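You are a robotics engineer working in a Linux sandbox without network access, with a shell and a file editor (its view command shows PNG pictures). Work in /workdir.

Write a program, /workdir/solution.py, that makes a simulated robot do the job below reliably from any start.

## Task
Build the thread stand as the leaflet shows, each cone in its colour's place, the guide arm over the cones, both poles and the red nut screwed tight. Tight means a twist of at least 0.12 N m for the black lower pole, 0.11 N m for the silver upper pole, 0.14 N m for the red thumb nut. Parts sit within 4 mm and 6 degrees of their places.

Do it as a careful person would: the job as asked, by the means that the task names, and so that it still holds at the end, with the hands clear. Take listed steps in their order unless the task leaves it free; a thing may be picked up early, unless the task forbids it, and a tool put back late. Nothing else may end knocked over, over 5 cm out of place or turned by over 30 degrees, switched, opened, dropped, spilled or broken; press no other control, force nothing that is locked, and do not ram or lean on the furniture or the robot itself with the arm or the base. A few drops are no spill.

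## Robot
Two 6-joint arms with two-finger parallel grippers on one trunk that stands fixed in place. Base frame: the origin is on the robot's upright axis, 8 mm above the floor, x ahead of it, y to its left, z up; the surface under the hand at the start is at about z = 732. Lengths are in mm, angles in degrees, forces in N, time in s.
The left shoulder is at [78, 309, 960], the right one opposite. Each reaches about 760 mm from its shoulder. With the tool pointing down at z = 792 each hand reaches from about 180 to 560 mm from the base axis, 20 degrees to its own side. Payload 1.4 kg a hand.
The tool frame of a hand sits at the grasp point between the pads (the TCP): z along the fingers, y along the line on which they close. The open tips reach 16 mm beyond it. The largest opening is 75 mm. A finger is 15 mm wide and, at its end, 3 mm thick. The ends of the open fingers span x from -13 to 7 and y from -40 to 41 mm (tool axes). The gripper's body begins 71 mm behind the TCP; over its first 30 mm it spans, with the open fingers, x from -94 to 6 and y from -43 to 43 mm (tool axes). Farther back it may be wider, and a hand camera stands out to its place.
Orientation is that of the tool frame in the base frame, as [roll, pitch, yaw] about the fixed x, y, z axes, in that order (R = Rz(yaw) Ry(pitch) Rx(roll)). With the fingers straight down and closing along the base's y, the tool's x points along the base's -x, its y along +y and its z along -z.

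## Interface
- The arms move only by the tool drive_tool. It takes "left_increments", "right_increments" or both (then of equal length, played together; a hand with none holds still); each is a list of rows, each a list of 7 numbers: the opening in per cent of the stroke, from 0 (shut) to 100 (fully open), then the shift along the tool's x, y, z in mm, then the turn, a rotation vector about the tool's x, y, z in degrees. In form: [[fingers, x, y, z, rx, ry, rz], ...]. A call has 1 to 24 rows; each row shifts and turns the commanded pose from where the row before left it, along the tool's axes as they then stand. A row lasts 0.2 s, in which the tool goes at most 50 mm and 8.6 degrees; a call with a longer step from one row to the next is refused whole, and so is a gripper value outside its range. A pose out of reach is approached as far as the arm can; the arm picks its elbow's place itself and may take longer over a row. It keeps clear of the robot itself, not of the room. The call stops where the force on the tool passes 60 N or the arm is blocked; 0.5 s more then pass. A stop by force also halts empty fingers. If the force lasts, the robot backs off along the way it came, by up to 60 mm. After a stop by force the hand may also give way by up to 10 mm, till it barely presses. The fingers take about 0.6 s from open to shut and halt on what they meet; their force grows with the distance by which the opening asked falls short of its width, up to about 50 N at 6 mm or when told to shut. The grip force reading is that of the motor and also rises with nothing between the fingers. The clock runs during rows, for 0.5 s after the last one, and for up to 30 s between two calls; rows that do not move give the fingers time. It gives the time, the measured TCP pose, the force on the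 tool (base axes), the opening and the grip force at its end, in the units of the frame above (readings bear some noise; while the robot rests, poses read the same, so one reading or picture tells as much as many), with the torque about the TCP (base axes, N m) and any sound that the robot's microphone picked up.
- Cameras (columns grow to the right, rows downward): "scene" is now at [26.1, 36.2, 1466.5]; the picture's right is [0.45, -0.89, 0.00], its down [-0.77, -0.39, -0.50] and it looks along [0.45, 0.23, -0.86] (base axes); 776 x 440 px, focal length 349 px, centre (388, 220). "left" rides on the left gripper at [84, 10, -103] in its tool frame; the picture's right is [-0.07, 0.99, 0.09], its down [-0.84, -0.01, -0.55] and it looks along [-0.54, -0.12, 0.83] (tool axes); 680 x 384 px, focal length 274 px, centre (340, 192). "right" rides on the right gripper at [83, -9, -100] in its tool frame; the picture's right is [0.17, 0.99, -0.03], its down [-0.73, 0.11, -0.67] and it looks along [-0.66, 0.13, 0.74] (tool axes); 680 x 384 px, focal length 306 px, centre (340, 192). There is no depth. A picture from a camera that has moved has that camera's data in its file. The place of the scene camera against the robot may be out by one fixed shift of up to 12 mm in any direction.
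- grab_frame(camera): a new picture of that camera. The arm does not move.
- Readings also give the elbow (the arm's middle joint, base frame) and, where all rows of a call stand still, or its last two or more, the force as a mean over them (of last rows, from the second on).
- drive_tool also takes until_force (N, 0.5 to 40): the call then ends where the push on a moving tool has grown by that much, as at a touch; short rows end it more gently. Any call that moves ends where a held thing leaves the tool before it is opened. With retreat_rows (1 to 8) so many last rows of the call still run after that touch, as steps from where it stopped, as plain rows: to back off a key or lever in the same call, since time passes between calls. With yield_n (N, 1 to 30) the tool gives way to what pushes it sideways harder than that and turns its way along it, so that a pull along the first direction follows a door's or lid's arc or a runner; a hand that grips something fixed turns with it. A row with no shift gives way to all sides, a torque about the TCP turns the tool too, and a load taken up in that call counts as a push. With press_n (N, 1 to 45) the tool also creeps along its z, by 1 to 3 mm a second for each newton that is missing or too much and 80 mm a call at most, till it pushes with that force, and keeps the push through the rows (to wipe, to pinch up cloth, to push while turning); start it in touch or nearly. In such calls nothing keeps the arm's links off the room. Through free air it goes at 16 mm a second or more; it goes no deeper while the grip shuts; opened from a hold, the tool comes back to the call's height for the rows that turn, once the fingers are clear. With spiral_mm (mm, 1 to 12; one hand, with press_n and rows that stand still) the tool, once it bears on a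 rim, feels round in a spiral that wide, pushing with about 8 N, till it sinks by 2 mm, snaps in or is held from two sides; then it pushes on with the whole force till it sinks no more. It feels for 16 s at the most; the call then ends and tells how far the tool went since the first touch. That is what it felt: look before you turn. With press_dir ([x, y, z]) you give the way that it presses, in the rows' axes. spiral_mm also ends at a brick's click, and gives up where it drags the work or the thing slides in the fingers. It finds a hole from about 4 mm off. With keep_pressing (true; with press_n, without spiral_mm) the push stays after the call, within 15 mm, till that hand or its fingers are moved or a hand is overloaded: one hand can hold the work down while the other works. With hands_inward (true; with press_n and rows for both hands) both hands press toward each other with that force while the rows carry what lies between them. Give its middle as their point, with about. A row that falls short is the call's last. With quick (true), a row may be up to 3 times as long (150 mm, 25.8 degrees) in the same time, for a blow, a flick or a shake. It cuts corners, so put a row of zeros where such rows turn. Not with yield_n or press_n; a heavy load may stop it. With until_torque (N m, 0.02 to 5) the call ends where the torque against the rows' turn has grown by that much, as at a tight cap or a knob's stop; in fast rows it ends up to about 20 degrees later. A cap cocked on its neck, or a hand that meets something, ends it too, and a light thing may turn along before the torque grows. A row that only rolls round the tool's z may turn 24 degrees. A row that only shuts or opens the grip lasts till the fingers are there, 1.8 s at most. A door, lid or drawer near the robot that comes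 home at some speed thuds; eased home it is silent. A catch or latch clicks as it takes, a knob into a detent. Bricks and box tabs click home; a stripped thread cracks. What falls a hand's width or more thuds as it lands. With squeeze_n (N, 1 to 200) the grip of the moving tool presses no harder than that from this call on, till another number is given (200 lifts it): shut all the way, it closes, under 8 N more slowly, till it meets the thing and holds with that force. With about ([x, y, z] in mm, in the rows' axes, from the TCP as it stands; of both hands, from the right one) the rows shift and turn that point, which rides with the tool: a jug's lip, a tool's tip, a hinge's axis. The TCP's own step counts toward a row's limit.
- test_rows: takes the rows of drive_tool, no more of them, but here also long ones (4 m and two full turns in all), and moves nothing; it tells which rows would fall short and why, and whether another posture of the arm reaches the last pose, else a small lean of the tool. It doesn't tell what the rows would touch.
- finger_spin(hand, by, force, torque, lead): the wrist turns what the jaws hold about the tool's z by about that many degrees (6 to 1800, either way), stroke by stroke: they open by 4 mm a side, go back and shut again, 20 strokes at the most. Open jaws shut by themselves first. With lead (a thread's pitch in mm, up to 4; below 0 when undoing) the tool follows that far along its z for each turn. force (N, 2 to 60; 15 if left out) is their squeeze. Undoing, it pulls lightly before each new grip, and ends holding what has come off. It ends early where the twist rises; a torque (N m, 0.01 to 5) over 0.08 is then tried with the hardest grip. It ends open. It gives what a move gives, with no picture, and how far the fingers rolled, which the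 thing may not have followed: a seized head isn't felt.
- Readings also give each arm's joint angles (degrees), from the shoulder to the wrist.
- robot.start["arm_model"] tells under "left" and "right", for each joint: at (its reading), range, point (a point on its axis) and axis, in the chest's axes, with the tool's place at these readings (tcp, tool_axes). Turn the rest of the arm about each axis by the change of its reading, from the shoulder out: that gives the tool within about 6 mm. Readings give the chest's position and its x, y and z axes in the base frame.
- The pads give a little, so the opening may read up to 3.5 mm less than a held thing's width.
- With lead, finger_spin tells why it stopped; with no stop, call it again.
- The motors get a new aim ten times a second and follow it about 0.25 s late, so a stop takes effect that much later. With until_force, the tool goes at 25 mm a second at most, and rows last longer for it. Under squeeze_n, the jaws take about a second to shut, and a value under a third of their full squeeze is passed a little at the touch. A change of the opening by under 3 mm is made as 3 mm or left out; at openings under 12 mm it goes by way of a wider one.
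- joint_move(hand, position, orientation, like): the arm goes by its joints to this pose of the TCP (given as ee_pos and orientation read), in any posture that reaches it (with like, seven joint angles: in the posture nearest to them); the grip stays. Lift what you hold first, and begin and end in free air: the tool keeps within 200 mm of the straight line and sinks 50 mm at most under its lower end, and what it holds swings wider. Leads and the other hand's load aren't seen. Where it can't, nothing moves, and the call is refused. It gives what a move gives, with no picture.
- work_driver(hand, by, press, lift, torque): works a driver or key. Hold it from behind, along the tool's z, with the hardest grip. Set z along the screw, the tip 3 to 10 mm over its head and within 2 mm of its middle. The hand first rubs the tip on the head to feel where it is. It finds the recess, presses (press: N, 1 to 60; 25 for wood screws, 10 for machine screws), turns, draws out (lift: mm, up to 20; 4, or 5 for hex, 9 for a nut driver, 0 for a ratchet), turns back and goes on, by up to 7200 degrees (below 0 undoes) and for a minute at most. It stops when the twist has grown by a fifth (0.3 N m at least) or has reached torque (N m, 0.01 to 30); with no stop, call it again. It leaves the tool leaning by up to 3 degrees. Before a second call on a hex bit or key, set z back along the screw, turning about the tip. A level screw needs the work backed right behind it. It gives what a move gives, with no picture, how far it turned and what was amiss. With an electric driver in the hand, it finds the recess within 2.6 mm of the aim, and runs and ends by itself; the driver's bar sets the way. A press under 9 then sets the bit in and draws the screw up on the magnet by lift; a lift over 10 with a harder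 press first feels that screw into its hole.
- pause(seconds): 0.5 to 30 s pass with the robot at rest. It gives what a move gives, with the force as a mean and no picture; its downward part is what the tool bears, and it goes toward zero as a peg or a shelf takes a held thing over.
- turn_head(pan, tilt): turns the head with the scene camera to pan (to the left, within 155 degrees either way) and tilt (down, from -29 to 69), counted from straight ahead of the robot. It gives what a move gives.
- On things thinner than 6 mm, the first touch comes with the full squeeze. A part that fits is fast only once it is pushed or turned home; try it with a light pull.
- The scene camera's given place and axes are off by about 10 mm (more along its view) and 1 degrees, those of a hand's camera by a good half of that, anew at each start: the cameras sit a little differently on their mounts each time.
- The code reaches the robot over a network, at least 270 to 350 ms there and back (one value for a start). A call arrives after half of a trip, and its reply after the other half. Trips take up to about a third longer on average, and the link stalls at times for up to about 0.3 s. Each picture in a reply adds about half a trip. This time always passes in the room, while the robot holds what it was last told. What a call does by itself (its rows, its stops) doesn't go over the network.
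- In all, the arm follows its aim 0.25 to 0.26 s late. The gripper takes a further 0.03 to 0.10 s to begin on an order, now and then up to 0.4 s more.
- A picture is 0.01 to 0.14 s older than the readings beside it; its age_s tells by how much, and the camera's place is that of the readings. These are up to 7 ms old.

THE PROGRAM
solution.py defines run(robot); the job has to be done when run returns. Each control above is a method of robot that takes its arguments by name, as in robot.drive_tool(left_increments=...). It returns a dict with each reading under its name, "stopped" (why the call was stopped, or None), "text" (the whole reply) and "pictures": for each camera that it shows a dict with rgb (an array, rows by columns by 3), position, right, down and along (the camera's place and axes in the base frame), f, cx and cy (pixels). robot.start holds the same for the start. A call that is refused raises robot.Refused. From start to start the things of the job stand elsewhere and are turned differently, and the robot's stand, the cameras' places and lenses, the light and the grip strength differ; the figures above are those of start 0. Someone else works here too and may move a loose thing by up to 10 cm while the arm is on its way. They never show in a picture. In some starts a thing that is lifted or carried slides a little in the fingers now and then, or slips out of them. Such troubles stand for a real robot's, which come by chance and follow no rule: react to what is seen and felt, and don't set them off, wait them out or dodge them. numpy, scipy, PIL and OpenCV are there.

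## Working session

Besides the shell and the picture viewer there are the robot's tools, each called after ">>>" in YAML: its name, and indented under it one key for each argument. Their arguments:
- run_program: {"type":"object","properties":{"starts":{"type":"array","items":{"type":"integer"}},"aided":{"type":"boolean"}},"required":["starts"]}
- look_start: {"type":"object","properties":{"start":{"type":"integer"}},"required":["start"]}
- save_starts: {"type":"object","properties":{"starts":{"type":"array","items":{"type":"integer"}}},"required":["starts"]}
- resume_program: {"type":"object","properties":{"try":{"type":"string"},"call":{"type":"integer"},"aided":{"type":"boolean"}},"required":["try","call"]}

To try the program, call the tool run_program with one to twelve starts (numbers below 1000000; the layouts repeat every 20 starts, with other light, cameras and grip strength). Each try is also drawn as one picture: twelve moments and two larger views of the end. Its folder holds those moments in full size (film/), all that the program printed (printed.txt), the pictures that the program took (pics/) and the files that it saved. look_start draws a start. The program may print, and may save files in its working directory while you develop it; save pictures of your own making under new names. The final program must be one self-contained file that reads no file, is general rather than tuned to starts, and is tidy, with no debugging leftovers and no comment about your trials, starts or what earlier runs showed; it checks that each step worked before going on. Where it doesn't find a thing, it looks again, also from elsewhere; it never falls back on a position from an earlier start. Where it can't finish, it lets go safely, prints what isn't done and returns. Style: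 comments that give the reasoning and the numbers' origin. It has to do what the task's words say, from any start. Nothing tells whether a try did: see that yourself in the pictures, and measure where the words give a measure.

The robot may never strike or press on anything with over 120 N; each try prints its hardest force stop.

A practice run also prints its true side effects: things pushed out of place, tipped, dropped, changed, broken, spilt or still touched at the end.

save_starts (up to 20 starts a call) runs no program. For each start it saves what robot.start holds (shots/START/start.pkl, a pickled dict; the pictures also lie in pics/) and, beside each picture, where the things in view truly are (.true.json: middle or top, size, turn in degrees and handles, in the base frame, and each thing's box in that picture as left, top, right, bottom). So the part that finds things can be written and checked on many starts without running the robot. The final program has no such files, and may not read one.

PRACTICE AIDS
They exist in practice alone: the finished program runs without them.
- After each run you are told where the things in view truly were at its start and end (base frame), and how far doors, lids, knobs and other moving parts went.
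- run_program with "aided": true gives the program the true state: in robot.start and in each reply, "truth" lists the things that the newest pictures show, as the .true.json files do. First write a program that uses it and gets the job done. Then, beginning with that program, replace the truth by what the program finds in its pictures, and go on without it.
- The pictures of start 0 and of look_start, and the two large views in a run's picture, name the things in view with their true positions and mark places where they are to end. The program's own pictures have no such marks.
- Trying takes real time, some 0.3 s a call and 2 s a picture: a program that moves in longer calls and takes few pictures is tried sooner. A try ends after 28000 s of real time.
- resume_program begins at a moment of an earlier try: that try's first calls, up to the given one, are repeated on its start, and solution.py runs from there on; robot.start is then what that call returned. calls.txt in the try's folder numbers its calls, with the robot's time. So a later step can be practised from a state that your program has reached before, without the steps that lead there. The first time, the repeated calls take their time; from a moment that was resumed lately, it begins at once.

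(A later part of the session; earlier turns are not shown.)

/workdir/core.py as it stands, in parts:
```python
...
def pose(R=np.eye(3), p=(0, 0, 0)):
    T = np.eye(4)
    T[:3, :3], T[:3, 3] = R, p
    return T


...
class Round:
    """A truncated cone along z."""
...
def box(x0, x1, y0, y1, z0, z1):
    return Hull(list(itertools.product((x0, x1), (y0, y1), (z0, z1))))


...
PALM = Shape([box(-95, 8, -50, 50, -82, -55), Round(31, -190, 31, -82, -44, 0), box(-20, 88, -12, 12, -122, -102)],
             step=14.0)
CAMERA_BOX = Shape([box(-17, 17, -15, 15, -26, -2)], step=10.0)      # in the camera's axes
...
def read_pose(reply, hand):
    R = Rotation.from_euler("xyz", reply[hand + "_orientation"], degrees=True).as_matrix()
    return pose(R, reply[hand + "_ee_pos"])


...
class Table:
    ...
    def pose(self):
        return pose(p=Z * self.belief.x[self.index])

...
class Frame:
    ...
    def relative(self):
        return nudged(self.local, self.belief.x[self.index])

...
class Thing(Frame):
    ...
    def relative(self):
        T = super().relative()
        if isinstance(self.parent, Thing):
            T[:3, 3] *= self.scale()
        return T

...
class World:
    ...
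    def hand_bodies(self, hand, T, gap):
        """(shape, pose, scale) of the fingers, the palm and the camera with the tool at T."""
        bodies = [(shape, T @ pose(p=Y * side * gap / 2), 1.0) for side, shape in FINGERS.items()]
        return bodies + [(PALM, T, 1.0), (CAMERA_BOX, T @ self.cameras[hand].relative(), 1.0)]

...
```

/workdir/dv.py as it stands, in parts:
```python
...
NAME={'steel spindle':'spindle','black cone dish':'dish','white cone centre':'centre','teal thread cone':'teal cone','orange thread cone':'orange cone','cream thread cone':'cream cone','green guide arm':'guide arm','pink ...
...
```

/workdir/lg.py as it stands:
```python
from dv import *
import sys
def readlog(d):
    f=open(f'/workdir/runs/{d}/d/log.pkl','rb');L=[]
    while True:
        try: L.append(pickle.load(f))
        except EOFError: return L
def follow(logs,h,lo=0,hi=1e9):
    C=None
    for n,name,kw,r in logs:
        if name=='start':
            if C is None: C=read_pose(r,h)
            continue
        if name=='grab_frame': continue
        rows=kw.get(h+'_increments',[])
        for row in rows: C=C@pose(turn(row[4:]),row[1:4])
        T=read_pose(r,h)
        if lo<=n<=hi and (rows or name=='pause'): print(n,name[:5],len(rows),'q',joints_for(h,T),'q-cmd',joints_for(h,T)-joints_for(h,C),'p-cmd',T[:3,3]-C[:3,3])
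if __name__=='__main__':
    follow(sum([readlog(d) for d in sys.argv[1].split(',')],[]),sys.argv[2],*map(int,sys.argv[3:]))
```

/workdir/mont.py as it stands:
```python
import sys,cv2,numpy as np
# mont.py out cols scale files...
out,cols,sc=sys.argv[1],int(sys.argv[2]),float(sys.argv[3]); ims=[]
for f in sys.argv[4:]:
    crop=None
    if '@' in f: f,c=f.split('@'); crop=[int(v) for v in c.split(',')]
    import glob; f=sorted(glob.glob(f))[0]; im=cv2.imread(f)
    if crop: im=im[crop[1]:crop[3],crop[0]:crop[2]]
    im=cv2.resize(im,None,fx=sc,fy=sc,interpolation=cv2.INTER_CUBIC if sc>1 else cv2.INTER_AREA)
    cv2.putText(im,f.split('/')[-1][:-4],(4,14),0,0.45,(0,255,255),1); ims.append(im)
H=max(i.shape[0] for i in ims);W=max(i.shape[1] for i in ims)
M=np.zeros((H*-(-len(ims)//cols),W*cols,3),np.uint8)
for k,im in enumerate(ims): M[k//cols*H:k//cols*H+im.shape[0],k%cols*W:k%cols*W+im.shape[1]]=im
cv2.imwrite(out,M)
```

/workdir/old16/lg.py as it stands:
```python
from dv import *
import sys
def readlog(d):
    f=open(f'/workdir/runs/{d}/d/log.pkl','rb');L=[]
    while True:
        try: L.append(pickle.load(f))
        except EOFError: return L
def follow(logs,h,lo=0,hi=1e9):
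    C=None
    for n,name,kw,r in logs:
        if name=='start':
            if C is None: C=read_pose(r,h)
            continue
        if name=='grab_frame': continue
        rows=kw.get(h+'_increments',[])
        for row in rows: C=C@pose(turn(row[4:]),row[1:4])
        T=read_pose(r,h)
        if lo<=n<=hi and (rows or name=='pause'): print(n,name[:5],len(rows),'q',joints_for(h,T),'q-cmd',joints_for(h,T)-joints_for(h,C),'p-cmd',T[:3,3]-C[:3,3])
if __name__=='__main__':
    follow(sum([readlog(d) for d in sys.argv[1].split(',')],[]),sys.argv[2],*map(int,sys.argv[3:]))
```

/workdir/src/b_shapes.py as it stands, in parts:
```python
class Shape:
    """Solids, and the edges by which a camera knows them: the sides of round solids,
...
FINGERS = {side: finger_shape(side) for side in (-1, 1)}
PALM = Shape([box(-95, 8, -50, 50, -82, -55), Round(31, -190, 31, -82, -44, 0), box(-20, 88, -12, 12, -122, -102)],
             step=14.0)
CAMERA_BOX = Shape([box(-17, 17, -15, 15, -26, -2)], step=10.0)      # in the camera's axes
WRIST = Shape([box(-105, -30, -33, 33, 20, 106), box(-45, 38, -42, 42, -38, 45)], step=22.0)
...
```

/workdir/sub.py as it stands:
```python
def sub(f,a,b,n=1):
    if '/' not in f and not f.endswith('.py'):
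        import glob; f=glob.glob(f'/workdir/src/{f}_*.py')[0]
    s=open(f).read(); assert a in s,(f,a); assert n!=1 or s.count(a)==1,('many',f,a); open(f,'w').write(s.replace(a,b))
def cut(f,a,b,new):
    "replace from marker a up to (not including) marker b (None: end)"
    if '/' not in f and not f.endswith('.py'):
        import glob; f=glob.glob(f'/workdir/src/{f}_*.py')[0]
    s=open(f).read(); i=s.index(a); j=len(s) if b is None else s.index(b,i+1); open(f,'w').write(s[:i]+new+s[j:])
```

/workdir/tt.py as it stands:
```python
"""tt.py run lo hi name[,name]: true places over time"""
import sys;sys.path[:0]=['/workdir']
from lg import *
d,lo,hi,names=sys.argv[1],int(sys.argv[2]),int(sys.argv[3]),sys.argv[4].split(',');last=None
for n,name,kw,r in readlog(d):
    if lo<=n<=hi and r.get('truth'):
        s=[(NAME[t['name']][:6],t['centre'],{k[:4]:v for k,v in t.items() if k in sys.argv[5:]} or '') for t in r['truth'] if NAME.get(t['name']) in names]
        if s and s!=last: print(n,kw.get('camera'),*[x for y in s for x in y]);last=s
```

```bash
cd /workdir; D=runs/016_start107/d; python mont.py /tmp/m.png 3 0.8 $D/o1116.jpg@280,100,1080,600 $D/o1117.jpg@280,100,1080,600 $D/o1127.jpg@280,100,1080,600 $D/o1130.jpg@280,100,1080,600 runs/016_start105/d/o1145.jpg@280,100,1080,600 runs/016_start105/d/o11[45][89].jpg@280,100,1080,600; sed -n '/done 20 /,$p' runs/016_start105/d/out.txt | cut -c1-110; python tt.py 016_start105 1136 1150 eyelet tilt | cut -c1-150
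```

```text
1082 == done 20 screw nut t=1917 real 3222 cpu 101
1083 eyelet [ 584.06 -225.74  733.35] 61 Hold(hand='right', height=12.5, bite=3.5, pitch=36, side=None) True
1086 refit teal cone 2.2 mm 0.9 deg 0.41>0.90
1104    hover [ 0.18 -0.11  3.34] m 0.75 F [3.9, 3.7, 2.3] 12.8
1105    lower 6 [ 0.19  0.64 -4.53] m 0.75 F [4.0, 2.4, 5.7] 12.8
1107    rest [-0.15  1.25 -3.95] m 0.71 F [-1.2, -2.1, -1.8] 12.8
1110    left [ 0.03  0.33 -4.31] m 0.80 F [1.4, 1.3, -0.5] 31.8
1110 == done 21 fit_part eyelet t=1962 real 3280 cpu 105
1111 eyelet [ 634.73 -192.93  733.43] 68 Hold(hand='right', height=7.5, bite=0, pitch=48, side=None) True
1134    hover [-0.08  0.02  3.2 ] m 0.31 F [7.6, 6.3, 2.9] 13.4
1135    lower 6 [ 2.84  0.9  -3.68] m 0.31 F [6.8, 5.5, 4.6] 13.4
1137 forgot [] found 0
1137    rest [ 4.44  0.62 -1.27] m 0.31 F [-7.1, -4.4, -3.4] 13.4
1139 forgot [] found 0
1142 forgot [] found 0
1142    hover [ 0.16 -0.04  3.56] m 0.29 F [2.8, 2.1, 2.5] 13.4
1143    lower 6 [ 2.14  0.99 -3.85] m 0.29 F [4.8, 3.2, 5.2] 13.4
1145 forgot [] found 0
1145    rest [ 2.91  2.47 -2.58] m 0.49 F [-3.1, -3.6, -1.1] 13.4
1148    left [ 0.07  0.42 -2.78] m 0.63 F [5.4, 4.5, 2.6] 31.4
1148 == done 22 fit_part eyelet t=2021 real 3352 cpu 109
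1149 eyelet [ 278.3  -126.12  733.48] 49 Hold(hand='right', height=7.5, bite=0, pitch=36, side=None) True
1164 refit eyelet 3.2 mm 0.2 deg 0.57>0.78
1168    hover [0.31 0.12 3.79] m 0.69 F [-6.1, -1.1, -3.7] 13.0
1169    lower 6 [ 0.56  1.03 -4.23] m 0.69 F [5.1, -0.2, 7.5] 12.8
1171    rest [-0.58 -0.25 -3.59] m 0.70 F [5.6, 1.4, 4.7] 13.0
1174    left [ 0.07 -0.1  -3.96] m 0.70 F [-1.0, 0.2, -2.1] 31.9
1174 == done 23 fit_part eyelet t=2071 real 3415 cpu 115
1174 BUILT
1177 == done end t=2082 real 3421 cpu 115
1136 None eyelet [264.0, -130.0, 739.0] {'tilt': 0} eyelet [529.0, 90.0, 995.0] {'tilt': 2} eyelet [506.0, 2.0, 989.0] {'tilt': 0}
1137 right eyelet [264.0, -130.0, 739.0] {'tilt': 0} eyelet [529.0, 90.0, 996.0] {'tilt': 2} eyelet [506.0, 2.0, 989.0] {'tilt': 0}
1138 None eyelet [264.0, -130.0, 739.0] {'tilt': 0} eyelet [530.0, 90.0, 1010.0] {'tilt': 2} eyelet [506.0, 2.0, 989.0] {'tilt': 0}
1141 None eyelet [264.0, -130.0, 739.0] {'tilt': 0} eyelet [526.0, 87.0, 1000.0] {'tilt': 0} eyelet [506.0, 2.0, 989.0] {'tilt': 0}
1143 None eyelet [264.0, -130.0, 739.0] {'tilt': 0} eyelet [528.0, 89.0, 993.0] {'tilt': 1} eyelet [506.0, 3.0, 989.0] {'tilt': 0}
1144 None eyelet [264.0, -130.0, 739.0] {'tilt': 0} eyelet [528.0, 89.0, 994.0] {'tilt': 1} eyelet [506.0, 2.0, 989.0] {'tilt': 0}
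1146 None eyelet [264.0, -130.0, 739.0] {'tilt': 0} eyelet [528.0, 90.0, 993.0] {'tilt': 0} eyelet [506.0, 2.0, 989.0] {'tilt': 0}
```

View /tmp/m.png

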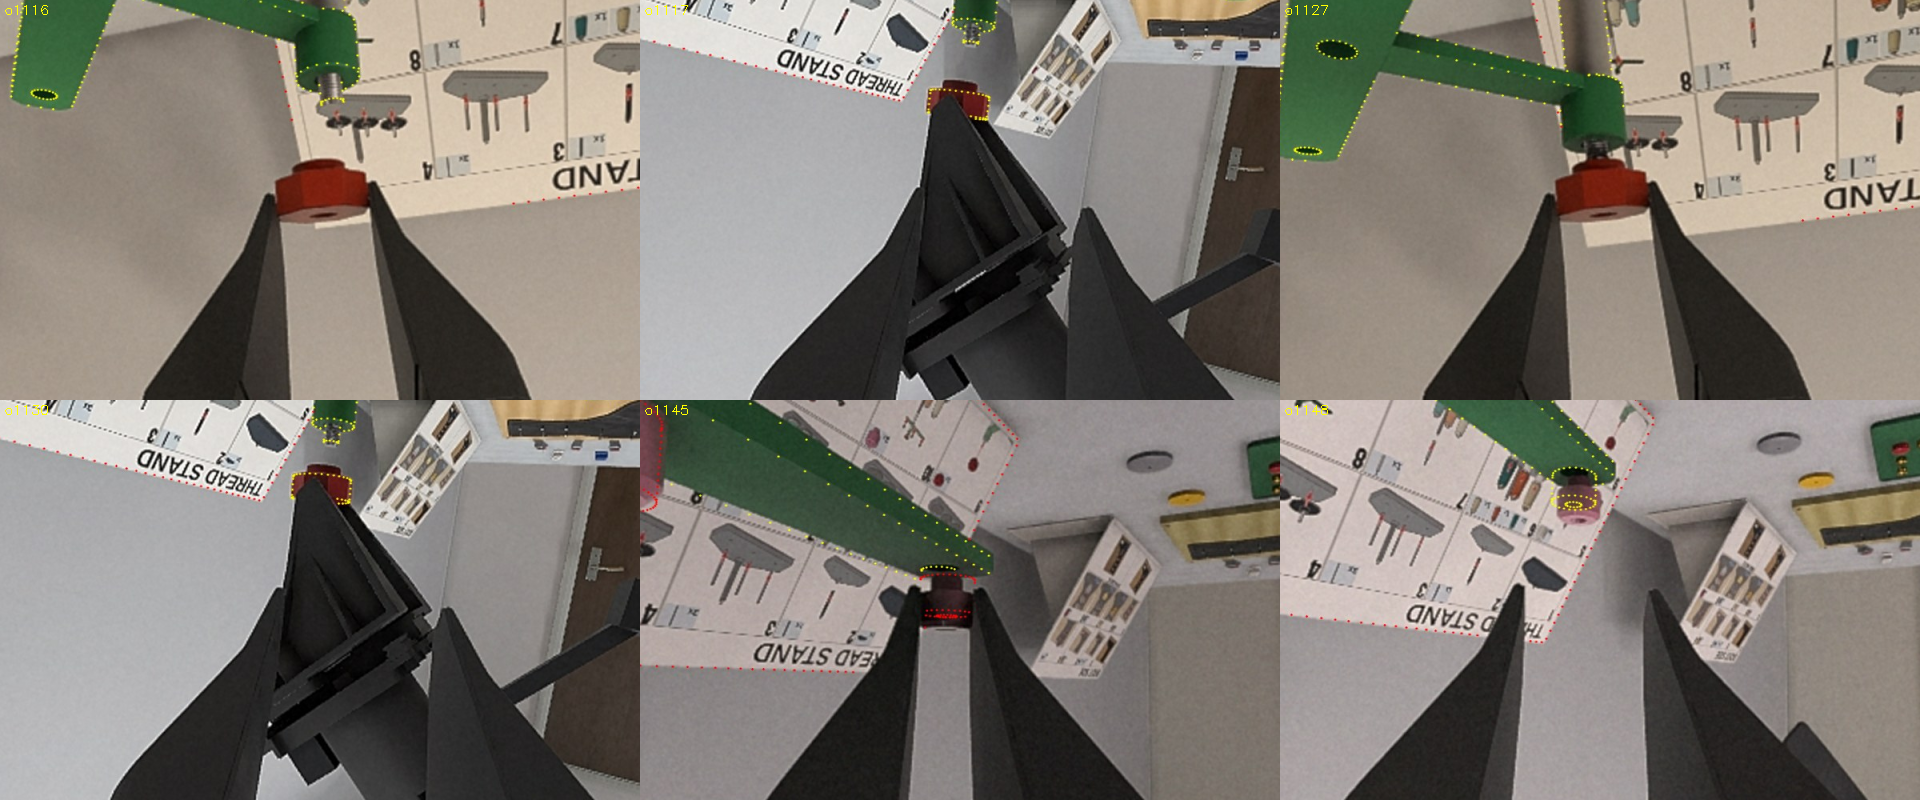

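```bash
cd /workdir; cat > /tmp/b.py <<'E'
import sys;sys.path[:0]=['/workdir']
from lg import *
for s in (103,105,106):
    last=None;o=[]
    for n,name,kw,r in readlog(f'016_start{s}'):
        T={NAME.get(t['name']):t for t in r.get('truth',[])}
        if 'foot' in T and 'guide arm' in T and 'nut' in T:
            g=T['guide arm'];x=(T['foot']['yaw'],g['yaw'] if g['centre'][2]>980 else 0,g.get('tilt'))
            if x!=last: o.append('%d:%d/%d/%s(%d)'%(n,*x,T['nut']['centre'][2]));last=x
    print(s,*o[-28:])
E
python /tmp/b.py; sed -n '/done 17 /,$p' runs/016_start106/d/out.txt | cut -c1-100 | head -50;  sed -n '/done 2 /,/done 4 /p' runs/016_start106/d/out.txt | cut -c1-90 | grep -v ' > '
```

```text
103 270:-39/0/0(776) 699:-39/22/18(776) 700:-39/0/0(776) 704:-39/0/1(776) 706:-39/0/0(776) 721:-39/-39/0(776) 744:-39/-39/2(776) 771:-39/-40/2(1031) 777:-39/-39/2(1033) 778:-39/-40/2(1030) 848:-39/-39/2(1035) 889:-39/-38/2(1029) 898:-39/-39/2(1031) 943:-39/-38/2(1028) 1064:-39/-38/0(1022) 1077:-39/-39/0(1021) 1080:-39/-38/0(1021) 1136:-39/-37/0(1021)
105 218:-103/0/0(761) 821:-103/-103/0(761) 825:-103/-103/1(761) 827:-103/-103/0(761) 830:-103/-103/1(761) 833:-103/-103/2(761) 953:-103/-102/2(1014) 1029:-103/-101/2(1011) 1058:-103/-102/2(1010) 1059:-103/-102/1(1010) 1060:-103/-103/1(1009) 1065:-103/-103/0(1009) 1071:-103/-102/0(1009) 1077:-103/-103/0(1009)
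106 664:-98/0/0(763) 829:-98/-98/1(763) 835:-98/-98/0(763) 836:-98/-98/1(763) 837:-98/-98/0(763) 841:-98/-98/1(763) 847:-98/-98/0(763) 852:-98/-98/1(763) 856:-98/-98/2(763) 908:-98/-99/2(1009) 929:-98/-101/2(1009) 946:-98/-97/2(1009) 947:-98/-100/2(1009) 959:-98/-96/2(1009) 960:-98/-97/2(1009) 984:-98/-96/2(1009) 986:-98/-97/2(1009) 987:-98/-96/2(1009) 1034:-98/-97/2(1006) 1036:-98/-96/2(1006) 1078:-98/-97/1(1003) 1079:-98/-97/2(1003) 1085:-98/-97/0(1002) 1098:-98/-98/0(1002) 1106:-98/-97/0(1002) 1212:-98/-95/0(1002)
858 == done 17 fit_part guide arm t=1441 real 1838 cpu 92
859 nut [ 424.29 -191.81  759.52] 14 Hold(hand='left', height=13, bite=3.5, pitch=36, side=None) Tru
885    hover [0.08 0.32 2.5 ] m 0.78 F [0.6, -1.2, -0.6] 28.1
886    lower 6 [ 1.    0.01 -1.85] m 0.78 F [4.5, -2.3, 5.4] 28.1
888    rest [ 0.31  0.04 -1.02] m 0.83 F [4.8, -3.0, 3.3] 28.1
893 forgot [] found 0
896    hover [-0.44 -0.05  2.37] m 0.80 F [-7.0, 2.2, -3.4] 28.1
897    lower 6 [ 1.57  0.02 -1.86] m 0.80 F [4.0, -2.2, 9.4] 28.1
899    rest [ 0.64  0.08 -1.25] m 0.72 F [2.5, -2.9, 4.9] 28.1
904 refit guide arm 0.5 mm 1.2 deg 0.34>0.77
912    hover [-0.4  -0.5   1.86] m 0.77 F [0.7, -0.9, -1.8] 28.1
913    lower 6 [ 0.74 -1.52 -0.95] m 0.77 F [6.2, -2.5, 6.5] 28.1
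915    rest [-0.3  -0.04 -0.59] m 0.72 F [6.4, -2.6, 2.7] 28.1
918 refit nut 1.6 mm 0.6 deg 0.50>0.82
928    hover [0.23 0.85 3.15] m 0.72 F [-4.5, 2.0, -3.2] 28.1
929    lower 6 [ 1.34  0.88 -1.9 ] m 0.72 F [4.5, -1.5, 4.4] 28.1
931    rest [ 0.9  -0.01 -1.8 ] m 0.84 F [-0.1, -0.1, -1.9] 28.1
934    left [-0.01 -0.92 -1.21] m 0.80 F [4.2, -0.1, 1.5] 46.0
934 == done 18 fit_part nut t=1543 real 2065 cpu 98
937  skew -3.2648209651878233
950  skew -2.222505088006727
963  skew 0.6904990993472495
963 == done 19 square guide arm t=1594 real 2113 cpu 98
963 strokes (Hold(hand='left', height=6.5, bite=0, pitch=66, side=None), np.float64(42.6931952372953
978  stroke 0 0.15 7.8 0.8470588235294118 None
985  stroke 1 0.20 7.3 0.8625 None
992  stroke 2 0.16 6.8 0.7875 None
997  stroke 3 0.18 6.4 0.9146341463414634 None
1003  stroke 4 0.15 5.9 0.7195121951219512 None
1009  stroke 5 0.19 5.6 0.8214285714285714 None
1015  stroke 6 0.22 5.3 0.8875 None
1021  stroke 7 0.18 4.8 0.7 None
1028  stroke 8 0.19 4.5 0.8734177215189873 None
1035  stroke 9 0.19 4.1 0.8780487804878049 None
1041  stroke 10 0.18 3.6 0.7 None
1047  stroke 11 0.06 3.3 0.8414634146341463 None
1054  stroke 12 0.07 2.9 0.8658536585365854 None
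1060  stroke 13 0.19 2.5 0.7142857142857143 None
1066  stroke 14 0.14 2.3 0.8536585365853658 None
1072  stroke 15 0.21 1.9 0.9024390243902439 None
1078  stroke 16 0.04 1.4 0.7073170731707317 None
1081 forgot [] found 0
1085  stroke 17 0.20 1.0 0.8780487804878049 None
1088 forgot [] found 0
1092   > stopped in row 6 (left hand): the torque grew by the amount asked; the commanded pose is no
1092  stroke 18 -0.15 0.6 0.8902439024390244 stopped in row 6 (left hand): the torque grew by the am
1095 forgot [] found 0
1105  final [0.27 0.12 0.13 0.1  0.03 0.1  0.25 0.28] 0.2078395982403265
1107 == done 20 screw nut t=1897 real 3094 cpu 102
1108 eyelet [366.42   3.83 738.81] 32 Hold(hand='right', height=7.5, bite=0, pitch=42, side=None) Tr
154 == done 2 screw lower pole t=287 real 227 cpu 13
155 spindle [523.7  -87.13 745.54] 1 Hold(hand='left', height=60, bite=11, pitch=36, side=
177 forgot [('centre', [422.0, 377.0])] found 13
185    hover [ 0.5  -0.07  3.56] m 0.98 F [3.7, -2.5, -2.2] 6.4
186    lower 6 [-1.28  0.48 -1.14] m 0.98 F [-3.8, 1.1, 11.8] 6.4
188    rest [ 0.05  0.28 -1.29] m 1.00 F [5.6, -3.4, -2.7] 6.4
196    hover [-0.2   0.26  3.1 ] m 0.98 F [-2.5, 1.8, 1.1] 6.4
197    lower 6 [ 0.06 -0.64 -1.87] m 0.98 F [-3.5, 2.6, 0.4] 6.4
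198    rest [ 0.02  0.2  -1.77] m 0.97 F [-3.5, 2.6, 0.4] 6.4
200 refit lower pole 0.6 mm 0.4 deg 0.49>0.96
210    hover [ 0.5  -0.78  2.8 ] m 1.00 F [3.2, -2.2, -0.8] 6.4
211    lower 6 [ 1.17  0.78 -1.59] m 1.00 F [-5.7, 2.9, 9.1] 6.4
213    rest [ 1.57 -0.14  0.21] m 0.98 F [-1.5, 0.9, -0.5] 6.4
222    hover [0.69 0.16 2.67] m 0.97 F [1.4, -1.1, 1.3] 6.4
223    lower 6 [ 0.04 -0.37 -1.14] m 0.97 F [0.6, -0.1, 2.6] 6.4
224    rest [ 0.53  0.51 -0.58] m 0.98 F [0.6, -0.1, 2.6] 6.4
237    hover [-0.75  0.7   2.74] m 1.00 F [-0.3, 1.4, -1.2] 6.4
238    lower 6 [ 0.14  1.13 -1.76] m 1.00 F [-1.6, 0.1, 10.3] 6.4
240    rest [ 0.69  0.44 -2.43] m 1.00 F [-2.3, 0.5, -0.8] 6.4
248    hover [ 1.3  -0.51  3.12] m 0.98 F [2.9, -2.1, 0.0] 6.4
249    lower 6 [ 1.75 -1.   -0.18] m 0.98 F [-3.5, 2.8, 3.5] 6.4
250    rest [ 2.39 -0.38  0.26] m 0.98 F [-3.5, 2.8, 3.5] 6.4
258    hover [-0.43  1.52  2.54] m 0.98 F [-2.5, 1.1, 1.1] 6.4
259    lower 6 [-0.02  0.38 -2.6 ] m 0.98 F [-8.4, 3.9, 13.8] 6.4
261    rest [ 0.44  0.3  -3.42] m 0.96 F [-3.3, 3.0, 0.5] 6.4
262 !! Trying again: the spindle doesn't find its seat
275    hover [0.15 0.12 2.89] m 1.00 F [-1.7, 0.4, 1.1] 6.4
276    lower 6 [ 0.4  -0.07 -6.29] m 1.00 F [-1.2, 0.0, 2.2] 6.4
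277    lower 18 [  0.32  -0.24 -15.38] m 1.00 F [-3.2, 0.5, 7.8] 6.4
279    rest [  0.87   0.33 -14.7 ] m 0.98 F [0.1, -0.7, 4.4] 6.4
282    left [  0.01  -0.07 -14.8 ] m 0.97 F [3.3, -1.3, -0.8] 25.4
282 == done 3 fit_part spindle t=461 real 416 cpu 26
283 spindle [ 506.77 -129.76  746.05] 4 Hold(hand='left', height=60, bite=11, pitch=42, si
300 forgot [('centre', [662.0, 595.0]), ('centre', [422.0, 377.0])] found 12
306    hover [-0.19 -0.19  3.03] m 0.93 F [1.6, -1.1, 0.9] 6.3
307    lower 6 [ 0.22  0.21 -6.93] m 0.93 F [0.3, -0.4, 1.2] 6.3
308    lower 18 [  0.29  -0.22 -15.2 ] m 0.93 F [-4.7, 2.1, 9.8] 6.3
310    rest [  0.7   -0.13 -14.51] m 0.95 F [-4.1, 1.4, 5.0] 6.3
313    left [  0.01   0.12 -14.46] m 0.95 F [3.5, -1.3, -1.9] 25.3
313 == done 4 fit_part spindle t=517 real 471 cpu 32
```

```bash
cd /workdir; ls runs/016_start106 | head; sed -n '/done 22 /,$p' runs/016_start106/d/out.txt | cut -c1-100 | tail -22; python /dev/stdin <<'E'
import sys;sys.path[:0]=['/workdir']
from lg import *
for n,name,kw,r in readlog('016_start106'):
    if 1208<=n<=1214 and name=='drive_tool':
        h=list(kw)[0].split('_')[0];print(n,h,np.array(kw[h+'_increments']).sum(0),r[h+'_force'],r[h+'_finger_gap'])
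    if n==1213: print([t for t in r['truth'] if 'nut' in t['name'] or 'pole' in t['name']])
E
grep final runs/016*/d/out.txt | cut -c1-120
```

```text
calls.txt
d
film
film.png
pics
printed.txt
solution.py
1184 == done 22 fit_part eyelet t=2034 real 3284 cpu 115
1185 eyelet [322.15 -59.97 738.88] 46 Hold(hand='left', height=7.5, bite=0, pitch=36, side=None) Tru
1208    hover [-0.04  0.06  2.92] m 0.67 F [3.4, -0.8, 1.8] 12.7
1209    lower 6 [ 0.67  1.07 -4.27] m 0.67 F [-1.0, 0.0, 5.0] 12.7
1211    rest [ 0.99  0.24 -3.41] m 0.71 F [-1.8, -1.0, 0.7] 12.7
1214 refit guide arm 1.3 mm 2.3 deg 0.53>0.97
1214 refit eyelet 2.7 mm 2.4 deg 0.46>0.80
1214    left [ 1.16  1.38 -5.17] m 0.74 F [-0.1, -0.4, -3.0] 31.7
1214 == done 23 fit_part eyelet t=2092 real 3369 cpu 120
1214 BUILT
1218 == done end t=2104 real 3376 cpu 121
1208 left [ 0.    0.22  0.4   0.09  0.07 -0.03 -0.08] [3.4, -0.8, 1.8] 12.7
1209 left [ 0.    5.38 -0.62  7.75  0.16 -0.04 -0.04] [-1.0, 0.0, 5.0] 12.7
1210 left [ 0.   -1.76  1.1  -1.44 -0.36 -0.15  0.02] [-1.8, -1.0, 0.7] 12.7
1212 left [42.4  0.   0.   0.   0.   0.   0. ] [0.6, 1.1, 2.6] 31.7
1213 left [296.8   -5.57   2.71 -54.7    0.05   0.12   0.01] [-0.1, -0.4, -3.0] 31.7
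[{'name': 'black lower pole', 'centre': [537.0, 131.0, 827.0], 'size': [17.0, 17.0, 127.0], 'yaw': -33.0, 'tilt': 0, 'foot_top_z': [763.0, 890.0]}, {'name': 'silver upper pole', 'centre': [537.0, 131.0, 941.0], 'size': [15.0, 15.0, 125.0], 'yaw': 24.0, 'tilt': 0, 'foot_top_z': [879.0, 1004.0]}, {'name': 'red thumb nut', 'centre': [537.0, 131.0, 1002.0], 'size': [30.0, 30.0, 16.0], 'yaw': 144.0, 'tilt': 0, 'foot_top_z': [995.0, 1010.0]}]
runs/016_start102/d/out.txt:165  final [0.69 0.84] 0.2759683153625865
runs/016_start102/d/out.txt:798  final [0.67 0.69] -0.3666364420758441
runs/016_start103/d/out.txt:153  final [0.62 0.49] 0.4916429646899694
runs/016_start103/d/out.txt:682  final [0.5  0.44] -0.36722454986612973
runs/016_start103/d/out.txt:1079  final [0.21 0.35 0.38] 0.12378222349894585
runs/016_start105/d/out.txt:162  final [0.3  0.52] 0.9452277532466997
runs/016_start105/d/out.txt:807  final [0.39 0.38] 0.18354140147155285
runs/016_start105/d/out.txt:1080  final [0.1  0.22 0.28 0.31] -0.26290753549969814
runs/016_start106/d/out.txt:152  final [0.5  0.27 0.31 0.32] 0.5233548457904966
runs/016_start106/d/out.txt:814  final [0.39 0.16 0.25 0.37 0.38] -0.23954134704527164
runs/016_start106/d/out.txt:1105  final [0.27 0.12 0.13 0.1  0.03 0.1  0.25 0.28] 0.2078395982403265
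runs/016_start107/d/out.txt:147  final [0.2  0.27 0.26 0.03 0.27 0.2  0.17 0.34] 0.17488171423385346
runs/016_start107/d/out.txt:1036  final [0.11 0.02 0.26 0.28 0.32] -0.059421411184006345
```

```bash
cd /workdir; cat > yaws.py <<'E'
import sys;sys.path[:0]=['/workdir']
from lg import *
d,lo,hi=sys.argv[1],int(sys.argv[2]),int(sys.argv[3]);last=None
for n,name,kw,r in readlog(d):
    T={NAME.get(t['name']):t for t in r.get('truth',[])}
    if lo<=n<=hi and name=='drive_tool':
        x=[T[k].get('yaw') if k in T else None for k in ('foot','lower pole','upper pole','guide arm','nut')];h=list(kw)[0].split('_')[0];R=np.array(kw[h+'_increments'])
        if x!=last or len(sys.argv)>4: print(n,x,h[0],'turn %.0f'%(read_pose(r,h)[2,:3]@R[:,4:].sum(0)),r[h+'_force'],r[h+'_ft_torque'][2],r[h+'_finger_gap']);last=x
E
python yaws.py 016_start106 1084 1218; echo; python yaws.py 016_start103 1062 1218;echo; python yaws.py 016_start107 125 160 all
```

```text
1084 [-98.0, -34.0, 22.0, -97.0, -57.0] l turn 0 [-1.4, 3.5, 0.4] -0.01 28.3
1085 [-98.0, -34.0, 21.0, -97.0, -177.0] l turn -119 [-7.1, -1.2, 0.1] 0.11 28.3
1086 [-98.0, -34.0, 22.0, -97.0, -177.0] l turn 0 [-4.0, -0.4, -1.6] 0.04 41.2
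1092 [-98.0, -34.0, 22.0, -97.0, 152.0] l turn -120 [-4.5, 3.6, 0.5] -0.1 28.2
1098 [-98.0, -34.0, 21.0, -98.0, 150.0] l turn -5 [4.3, -6.5, 2.1] 0.38 28.4
1099 [-98.0, -34.0, 21.0, -98.0, 149.0] l turn -5 [4.0, -5.7, 2.6] 0.24 28.6
1104 [-98.0, -34.0, 21.0, -98.0, 146.0] l turn -5 [3.2, -4.8, 1.6] 0.38 28.1
1105 [-98.0, -34.0, 21.0, -98.0, 142.0] l turn -5 [1.2, -4.6, 2.6] 0.41 28.1
1106 [-98.0, -34.0, 21.0, -97.0, 142.0] l turn 0 [2.9, -1.9, 1.4] 0.06 47.0
1109 [None, -34.0, 21.0, -97.0, 142.0] l turn 44 [1.5, 0.9, 0.5] 0.07 47.0
1111 [-98.0, -34.0, 21.0, -97.0, 142.0] r turn 134 [-2.1, -2.1, 1.1] -0.07 31.7
1115 [None, -34.0, 21.0, -97.0, 142.0] r turn -98 [0.8, 0.8, -2.1] -0.05 31.7
1123 [-98.0, -34.0, 21.0, -97.0, 142.0] r turn -0 [-1.0, -0.6, 3.8] -0.01 31.7
1128 [None, -34.0, 21.0, -97.0, 142.0] r turn -0 [1.1, 0.3, -2.8] 0.0 12.9
1129 [-98.0, -34.0, 21.0, -97.0, 142.0] r turn 51 [-5.1, -3.9, -2.2] -0.07 12.9
1139 [-98.0, -34.0, 22.0, -97.0, 142.0] r turn 0 [5.5, 3.4, 2.2] -0.02 31.9
1146 [None, -34.0, 22.0, -97.0, 142.0] l turn -20 [-1.9, 10.6, -2.6] -0.02 32.0
1148 [-98.0, -34.0, 22.0, -97.0, 142.0] l turn -26 [-2.7, 3.8, 0.4] 0.02 32.0
1150 [None, -34.0, 22.0, -97.0, 142.0] l turn -0 [-3.0, 8.6, 1.0] -0.02 32.0
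1158 [-98.0, -34.0, 22.0, -97.0, 142.0] l turn 1 [0.0, -0.3, 1.9] 0.01 12.7
1212 [-98.0, -33.0, 24.0, -95.0, 144.0] l turn 0 [0.6, 1.1, 2.6] -0.03 31.7
1216 [None, -33.0, 24.0, -95.0, 144.0] r turn -83 [3.0, -1.9, 2.2] -0.01 31.9

1063 [-39.0, -101.0, 82.0, -38.0, 50.0] l turn 0 [0.4, -0.5, 0.4] 0.01 29.2
1064 [-39.0, -101.0, 82.0, -38.0, -49.0] l turn -100 [-8.7, -2.5, -3.6] 0.09 29.2
1070 [-39.0, -101.0, 83.0, -38.0, -89.0] l turn -100 [-4.2, 0.7, -1.9] -0.07 29.5
1077 [-39.0, -102.0, 82.0, -39.0, -93.0] l turn -5 [6.8, -4.2, 1.6] 0.3 29.2
1078 [-39.0, -102.0, 82.0, -39.0, -98.0] l turn -5 [8.7, -5.0, 1.4] 0.44 29.2
1079 [-39.0, -102.0, 82.0, -39.0, -102.0] l turn -5 [8.8, -3.7, 0.9] 0.48 29.2
1080 [-39.0, -101.0, 82.0, -38.0, -102.0] l turn 0 [2.0, -0.6, -0.2] 0.04 47.2
1104 [-39.0, -101.0, 83.0, -38.0, -102.0] l turn 0 [-4.3, 1.8, -0.7] 0.03 13.3
1136 [-39.0, -100.0, 84.0, -37.0, -101.0] l turn -0 [4.7, -2.2, 4.6] 0.04 13.3
1184 [None, -100.0, 84.0, -37.0, -101.0] r turn -86 [2.3, -2.1, 2.4] -0.06 74.9

126 [None, None, None, -103.0, None] l turn 0 [-6.8, 4.1, -0.1] -0.03 29.5
127 [None, None, None, -103.0, None] l turn 0 [4.3, -2.6, -1.7] 0.0 29.5
128 [None, None, None, -103.0, None] l turn 0 [-1.6, 1.2, 1.3] 0.04 16.8
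129 [None, None, None, -103.0, None] l turn -120 [-8.0, 0.5, 0.7] 0.09 16.6
130 [None, None, None, -103.0, None] l turn 0 [-6.7, -0.4, 1.2] 0.02 29.5
131 [None, None, None, -103.0, None] l turn 120 [-7.2, 4.4, 0.7] -0.05 29.5
133 [None, None, None, -103.0, None] l turn 1 [0.3, 1.6, 1.3] -0.05 29.5
134 [None, None, None, -103.0, None] l turn 0 [2.9, -2.2, 2.6] -0.03 16.6
135 [None, None, None, -103.0, None] l turn -120 [7.2, 1.2, 1.4] -0.07 16.6
136 [None, None, None, -103.0, None] l turn 0 [0.6, 0.5, 0.7] 0.03 29.5
137 [None, None, None, -103.0, None] l turn 114 [-6.7, 4.3, 0.7] -0.07 29.5
139 [None, None, None, -103.0, None] l turn 0 [0.5, -0.5, 2.2] 0.07 16.6
140 [None, None, None, -103.0, None] l turn -5 [6.5, -4.6, 1.6] 0.29 16.6
141 [None, None, None, -103.0, None] l turn -5 [6.2, -4.0, 0.7] 0.36 16.6
142 [None, None, None, -103.0, None] l turn -5 [6.1, -3.8, 1.3] 0.35 16.6
143 [None, None, None, -103.0, None] l turn -5 [4.8, -2.1, 0.4] 0.12 16.6
144 [None, None, None, -103.0, None] l turn -5 [4.8, -2.9, 1.1] 0.36 16.6
145 [None, None, None, -103.0, None] l turn -5 [7.5, -2.4, 0.3] 0.3 16.6
146 [None, None, None, -103.0, None] l turn -5 [4.2, -2.0, 1.9] 0.27 16.6
147 [None, None, None, -103.0, None] l turn -5 [6.8, -2.1, 0.6] 0.44 16.6
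148 [None, None, None, -103.0, None] l turn 0 [1.7, 0.1, -0.7] 0.05 34.6
149 [None, None, None, -103.0, None] l turn -0 [1.4, -0.4, -0.9] -0.08 34.6
151 [None, None, None, -103.0, None] l turn 0 [4.9, -0.5, -1.7] -0.04 26.6
152 [None, None, None, -103.0, None] l turn -23 [-5.8, 7.0, -2.9] -0.08 26.6
154 [None, None, None, -103.0, None] l turn -30 [5.0, -5.6, 0.2] 0.06 26.6
156 [None, None, None, -103.0, None] l turn -1 [-5.8, 5.6, 1.8] 0.0 26.6
158 [None, None, None, -103.0, None] l turn -0 [-6.2, 6.2, 0.3] 0.07 26.6
159 [None, None, None, -103.0, None] l turn 0 [0.3, 0.3, 1.0] 0.04 26.6
160 [None, None, None, -103.0, None] l turn 0 [-4.7, 3.9, 0.8] 0.02 6.7
```

```bash
cd /workdir; D=runs/016_start106/d; ls $D/o120* $D/o121*|tr '\n' ' '; python mont.py /tmp/m.png 3 0.8 $D/o1211.jpg@280,100,1080,600 $D/o1214.jpg@280,100,1080,600 $D/o120[3-4].jpg@280,100,1080,600 $D/o0176.jpg@280,0,1080,500 $D/o0177.jpg@280,100,1080,600 $D/o0188.jpg@280,0,1080,500; python tt.py 016_start106 1207 1214 eyelet | cut -c1-150;  python tt.py 016_start106 184 282 spindle tilt | grep -E '^(18[5-8]|19[67]|21[01]|22[23]|23[78]|24[89]|25[89]|27[567]) ' | cut -c1-150
```

```text
runs/016_start106/d/o1202.jpg runs/016_start106/d/o1203.jpg runs/016_start106/d/o1205.jpg runs/016_start106/d/o1211.jpg runs/016_start106/d/o1214.jpg runs/016_start106/d/o1218.jpg 1207 None eyelet [467.0, 140.0, 983.0]  eyelet [477.0, 221.0, 990.0]  eyelet [456.0, 60.0, 983.0] 
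1209 None eyelet [467.0, 141.0, 983.0]  eyelet [478.0, 221.0, 984.0]  eyelet [457.0, 60.0, 983.0] 
1212 None eyelet [467.0, 137.0, 983.0]  eyelet [474.0, 219.0, 983.0]  eyelet [459.0, 56.0, 983.0] 
1213 None eyelet [467.0, 138.0, 983.0]  eyelet [474.0, 219.0, 983.0]  eyelet [459.0, 57.0, 983.0] 
185 None spindl [456.0, 60.0, 808.0] {'tilt': 1} spindl [485.0, -142.0, 794.0] {'tilt': 0} spindl [469.0, -186.0, 794.0] {'tilt': 0}
186 None spindl [455.0, 61.0, 805.0] {'tilt': 1} spindl [485.0, -142.0, 794.0] {'tilt': 0} spindl [469.0, -186.0, 794.0] {'tilt': 0}
187 None spindl [455.0, 61.0, 803.0] {'tilt': 0} spindl [485.0, -142.0, 794.0] {'tilt': 0} spindl [469.0, -186.0, 794.0] {'tilt': 0}
196 None spindl [455.0, 61.0, 808.0] {'tilt': 1} spindl [485.0, -142.0, 794.0] {'tilt': 0} spindl [469.0, -186.0, 794.0] {'tilt': 0}
197 None spindl [456.0, 61.0, 803.0] {'tilt': 1} spindl [485.0, -142.0, 794.0] {'tilt': 0} spindl [469.0, -186.0, 794.0] {'tilt': 0}
210 None spindl [455.0, 59.0, 807.0] {'tilt': 0} spindl [485.0, -142.0, 794.0] {'tilt': 0} spindl [469.0, -186.0, 794.0] {'tilt': 0}
211 None spindl [456.0, 60.0, 804.0] {'tilt': 0} spindl [485.0, -142.0, 794.0] {'tilt': 0} spindl [469.0, -186.0, 794.0] {'tilt': 0}
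222 None spindl [457.0, 61.0, 808.0] {'tilt': 0} spindl [485.0, -142.0, 794.0] {'tilt': 0} spindl [469.0, -186.0, 794.0] {'tilt': 0}
223 None spindl [456.0, 61.0, 804.0] {'tilt': 0} spindl [485.0, -142.0, 794.0] {'tilt': 0} spindl [469.0, -186.0, 794.0] {'tilt': 0}
237 None spindl [455.0, 62.0, 807.0] {'tilt': 1} spindl [485.0, -142.0, 794.0] {'tilt': 0} spindl [469.0, -186.0, 794.0] {'tilt': 0}
238 None spindl [456.0, 61.0, 804.0] {'tilt': 0} spindl [485.0, -142.0, 794.0] {'tilt': 0} spindl [469.0, -186.0, 794.0] {'tilt': 0}
248 None spindl [457.0, 60.0, 807.0] {'tilt': 1} spindl [485.0, -142.0, 794.0] {'tilt': 0} spindl [469.0, -186.0, 794.0] {'tilt': 0}
249 None spindl [457.0, 59.0, 805.0] {'tilt': 1} spindl [485.0, -142.0, 794.0] {'tilt': 0} spindl [469.0, -186.0, 794.0] {'tilt': 0}
258 None spindl [456.0, 61.0, 807.0] {'tilt': 1} spindl [485.0, -142.0, 794.0] {'tilt': 0} spindl [469.0, -186.0, 794.0] {'tilt': 0}
259 None spindl [456.0, 61.0, 804.0] {'tilt': 0} spindl [485.0, -142.0, 794.0] {'tilt': 0} spindl [469.0, -186.0, 794.0] {'tilt': 0}
275 None spindl [455.0, 61.0, 807.0] {'tilt': 1} spindl [485.0, -142.0, 794.0] {'tilt': 0} spindl [469.0, -186.0, 794.0] {'tilt': 0}
276 None spindl [456.0, 61.0, 798.0] {'tilt': 1} spindl [485.0, -142.0, 794.0] {'tilt': 0} spindl [469.0, -186.0, 794.0] {'tilt': 0}
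277 None spindl [456.0, 61.0, 790.0] {'tilt': 1} spindl [485.0, -142.0, 794.0] {'tilt': 0} spindl [469.0, -186.0, 794.0] {'tilt': 0}
```

View /tmp/m.png

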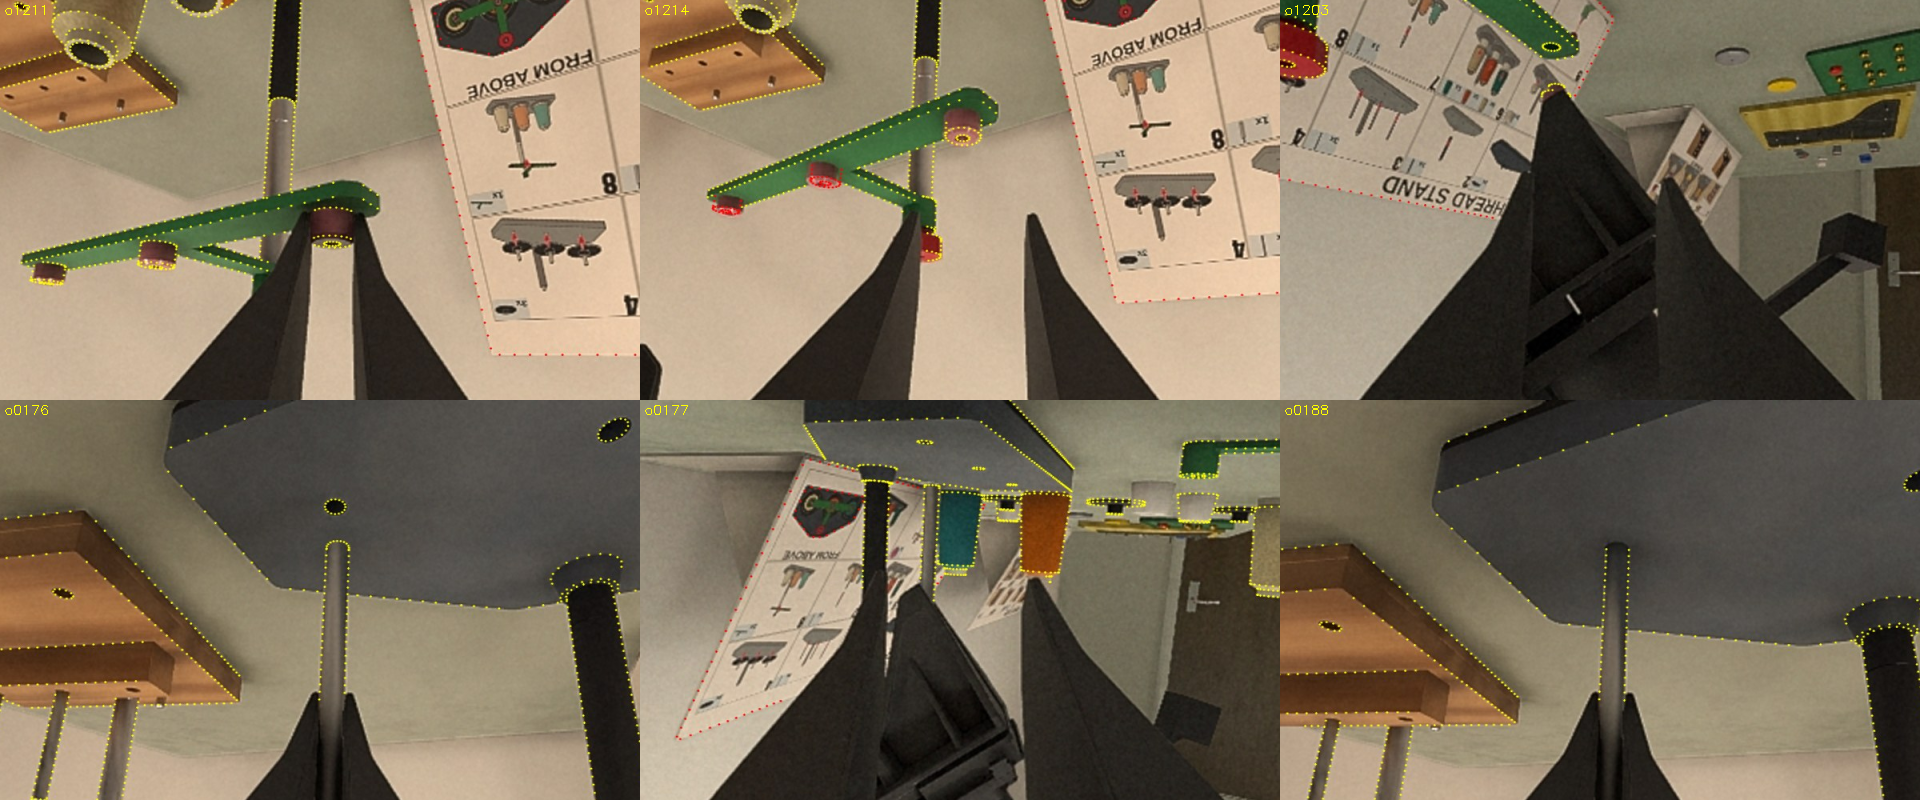

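```bash
cd /workdir; cat f.sh build.sh x.sh; python - <<'E'
from sub import *
sub('b','''PALM = Shape([box(-95, 8, -50, 50, -82, -55), Round(31, -190, 31, -82, -44, 0), box(-20, 88, -12, 12, -122, -102)],
             step=14.0)
''','''PALM = Shape([box(-95, 8, -50, 50, -82, -55), Round(31, -190, 31, -82, -44, 0)], step=14.0)
BRACKET = Shape([box(-105, 0, -12, 12, -21, -2)], step=14.0)         # in tool axes, from the camera
''')
sub('d','''        return bodies + [(PALM, T, 1.0), (CAMERA_BOX, T @ self.cameras[hand].relative(), 1.0)]''','''        camera = self.cameras[hand].relative()
        return bodies + [(PALM, T, 1.0), (BRACKET, T @ pose(p=camera[:3, 3]), 1.0), (CAMERA_BOX, T @ camera, 1.0)]''')
E
./f.sh; D=runs/016_start105/d; ls $D/o11[1-3]* | tr '\n' ' ';  python mont.py /tmp/m.png 4 1.3 $(for f in $(ls $D/o11[1-3]* | sed -n 3,8p) $D/o116[34].jpg; do echo $f@500,130,860,450; done)
```

```text
#!/bin/bash
# f.sh [args of full.go]
cd /workdir; cat src/[a-y]_*.py > core.py; echo "import sys; sys.path.insert(0,'/workdir')
import full
def run(robot): full.go(robot,$1)" > solution.py; python3 -c "import full"; python3 -m pyflakes core.py 2>/dev/null | grep -v "'trace'\|'debug'"
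#!/bin/bash
# build.sh [extra files appended for practice]
cd /workdir; cat src/[a-y]_*.py > core.py; cat core.py "$@" > solution.py; python3 -c "import ast;ast.parse(open('solution.py').read())"
#!/bin/bash
# x.sh: experiment on stdin -> solution.py importing core
cd /workdir; cat src/[a-y]_*.py > core.py; { echo "import sys; sys.path.insert(0,'/workdir')
from dv import *
from rec import *
import core"; cat; } > solution.py; python3 -c "import ast;ast.parse(open('solution.py').read());import core"
runs/016_start105/d/o1110.jpg runs/016_start105/d/o1111.jpg runs/016_start105/d/o1115.jpg runs/016_start105/d/o1117.jpg runs/016_start105/d/o1119.jpg runs/016_start105/d/o1127.jpg runs/016_start105/d/o1128.jpg runs/016_start105/d/o1130.jpg runs/016_start105/d/o1137.jpg runs/016_start105/d/o1139.jpg 
```

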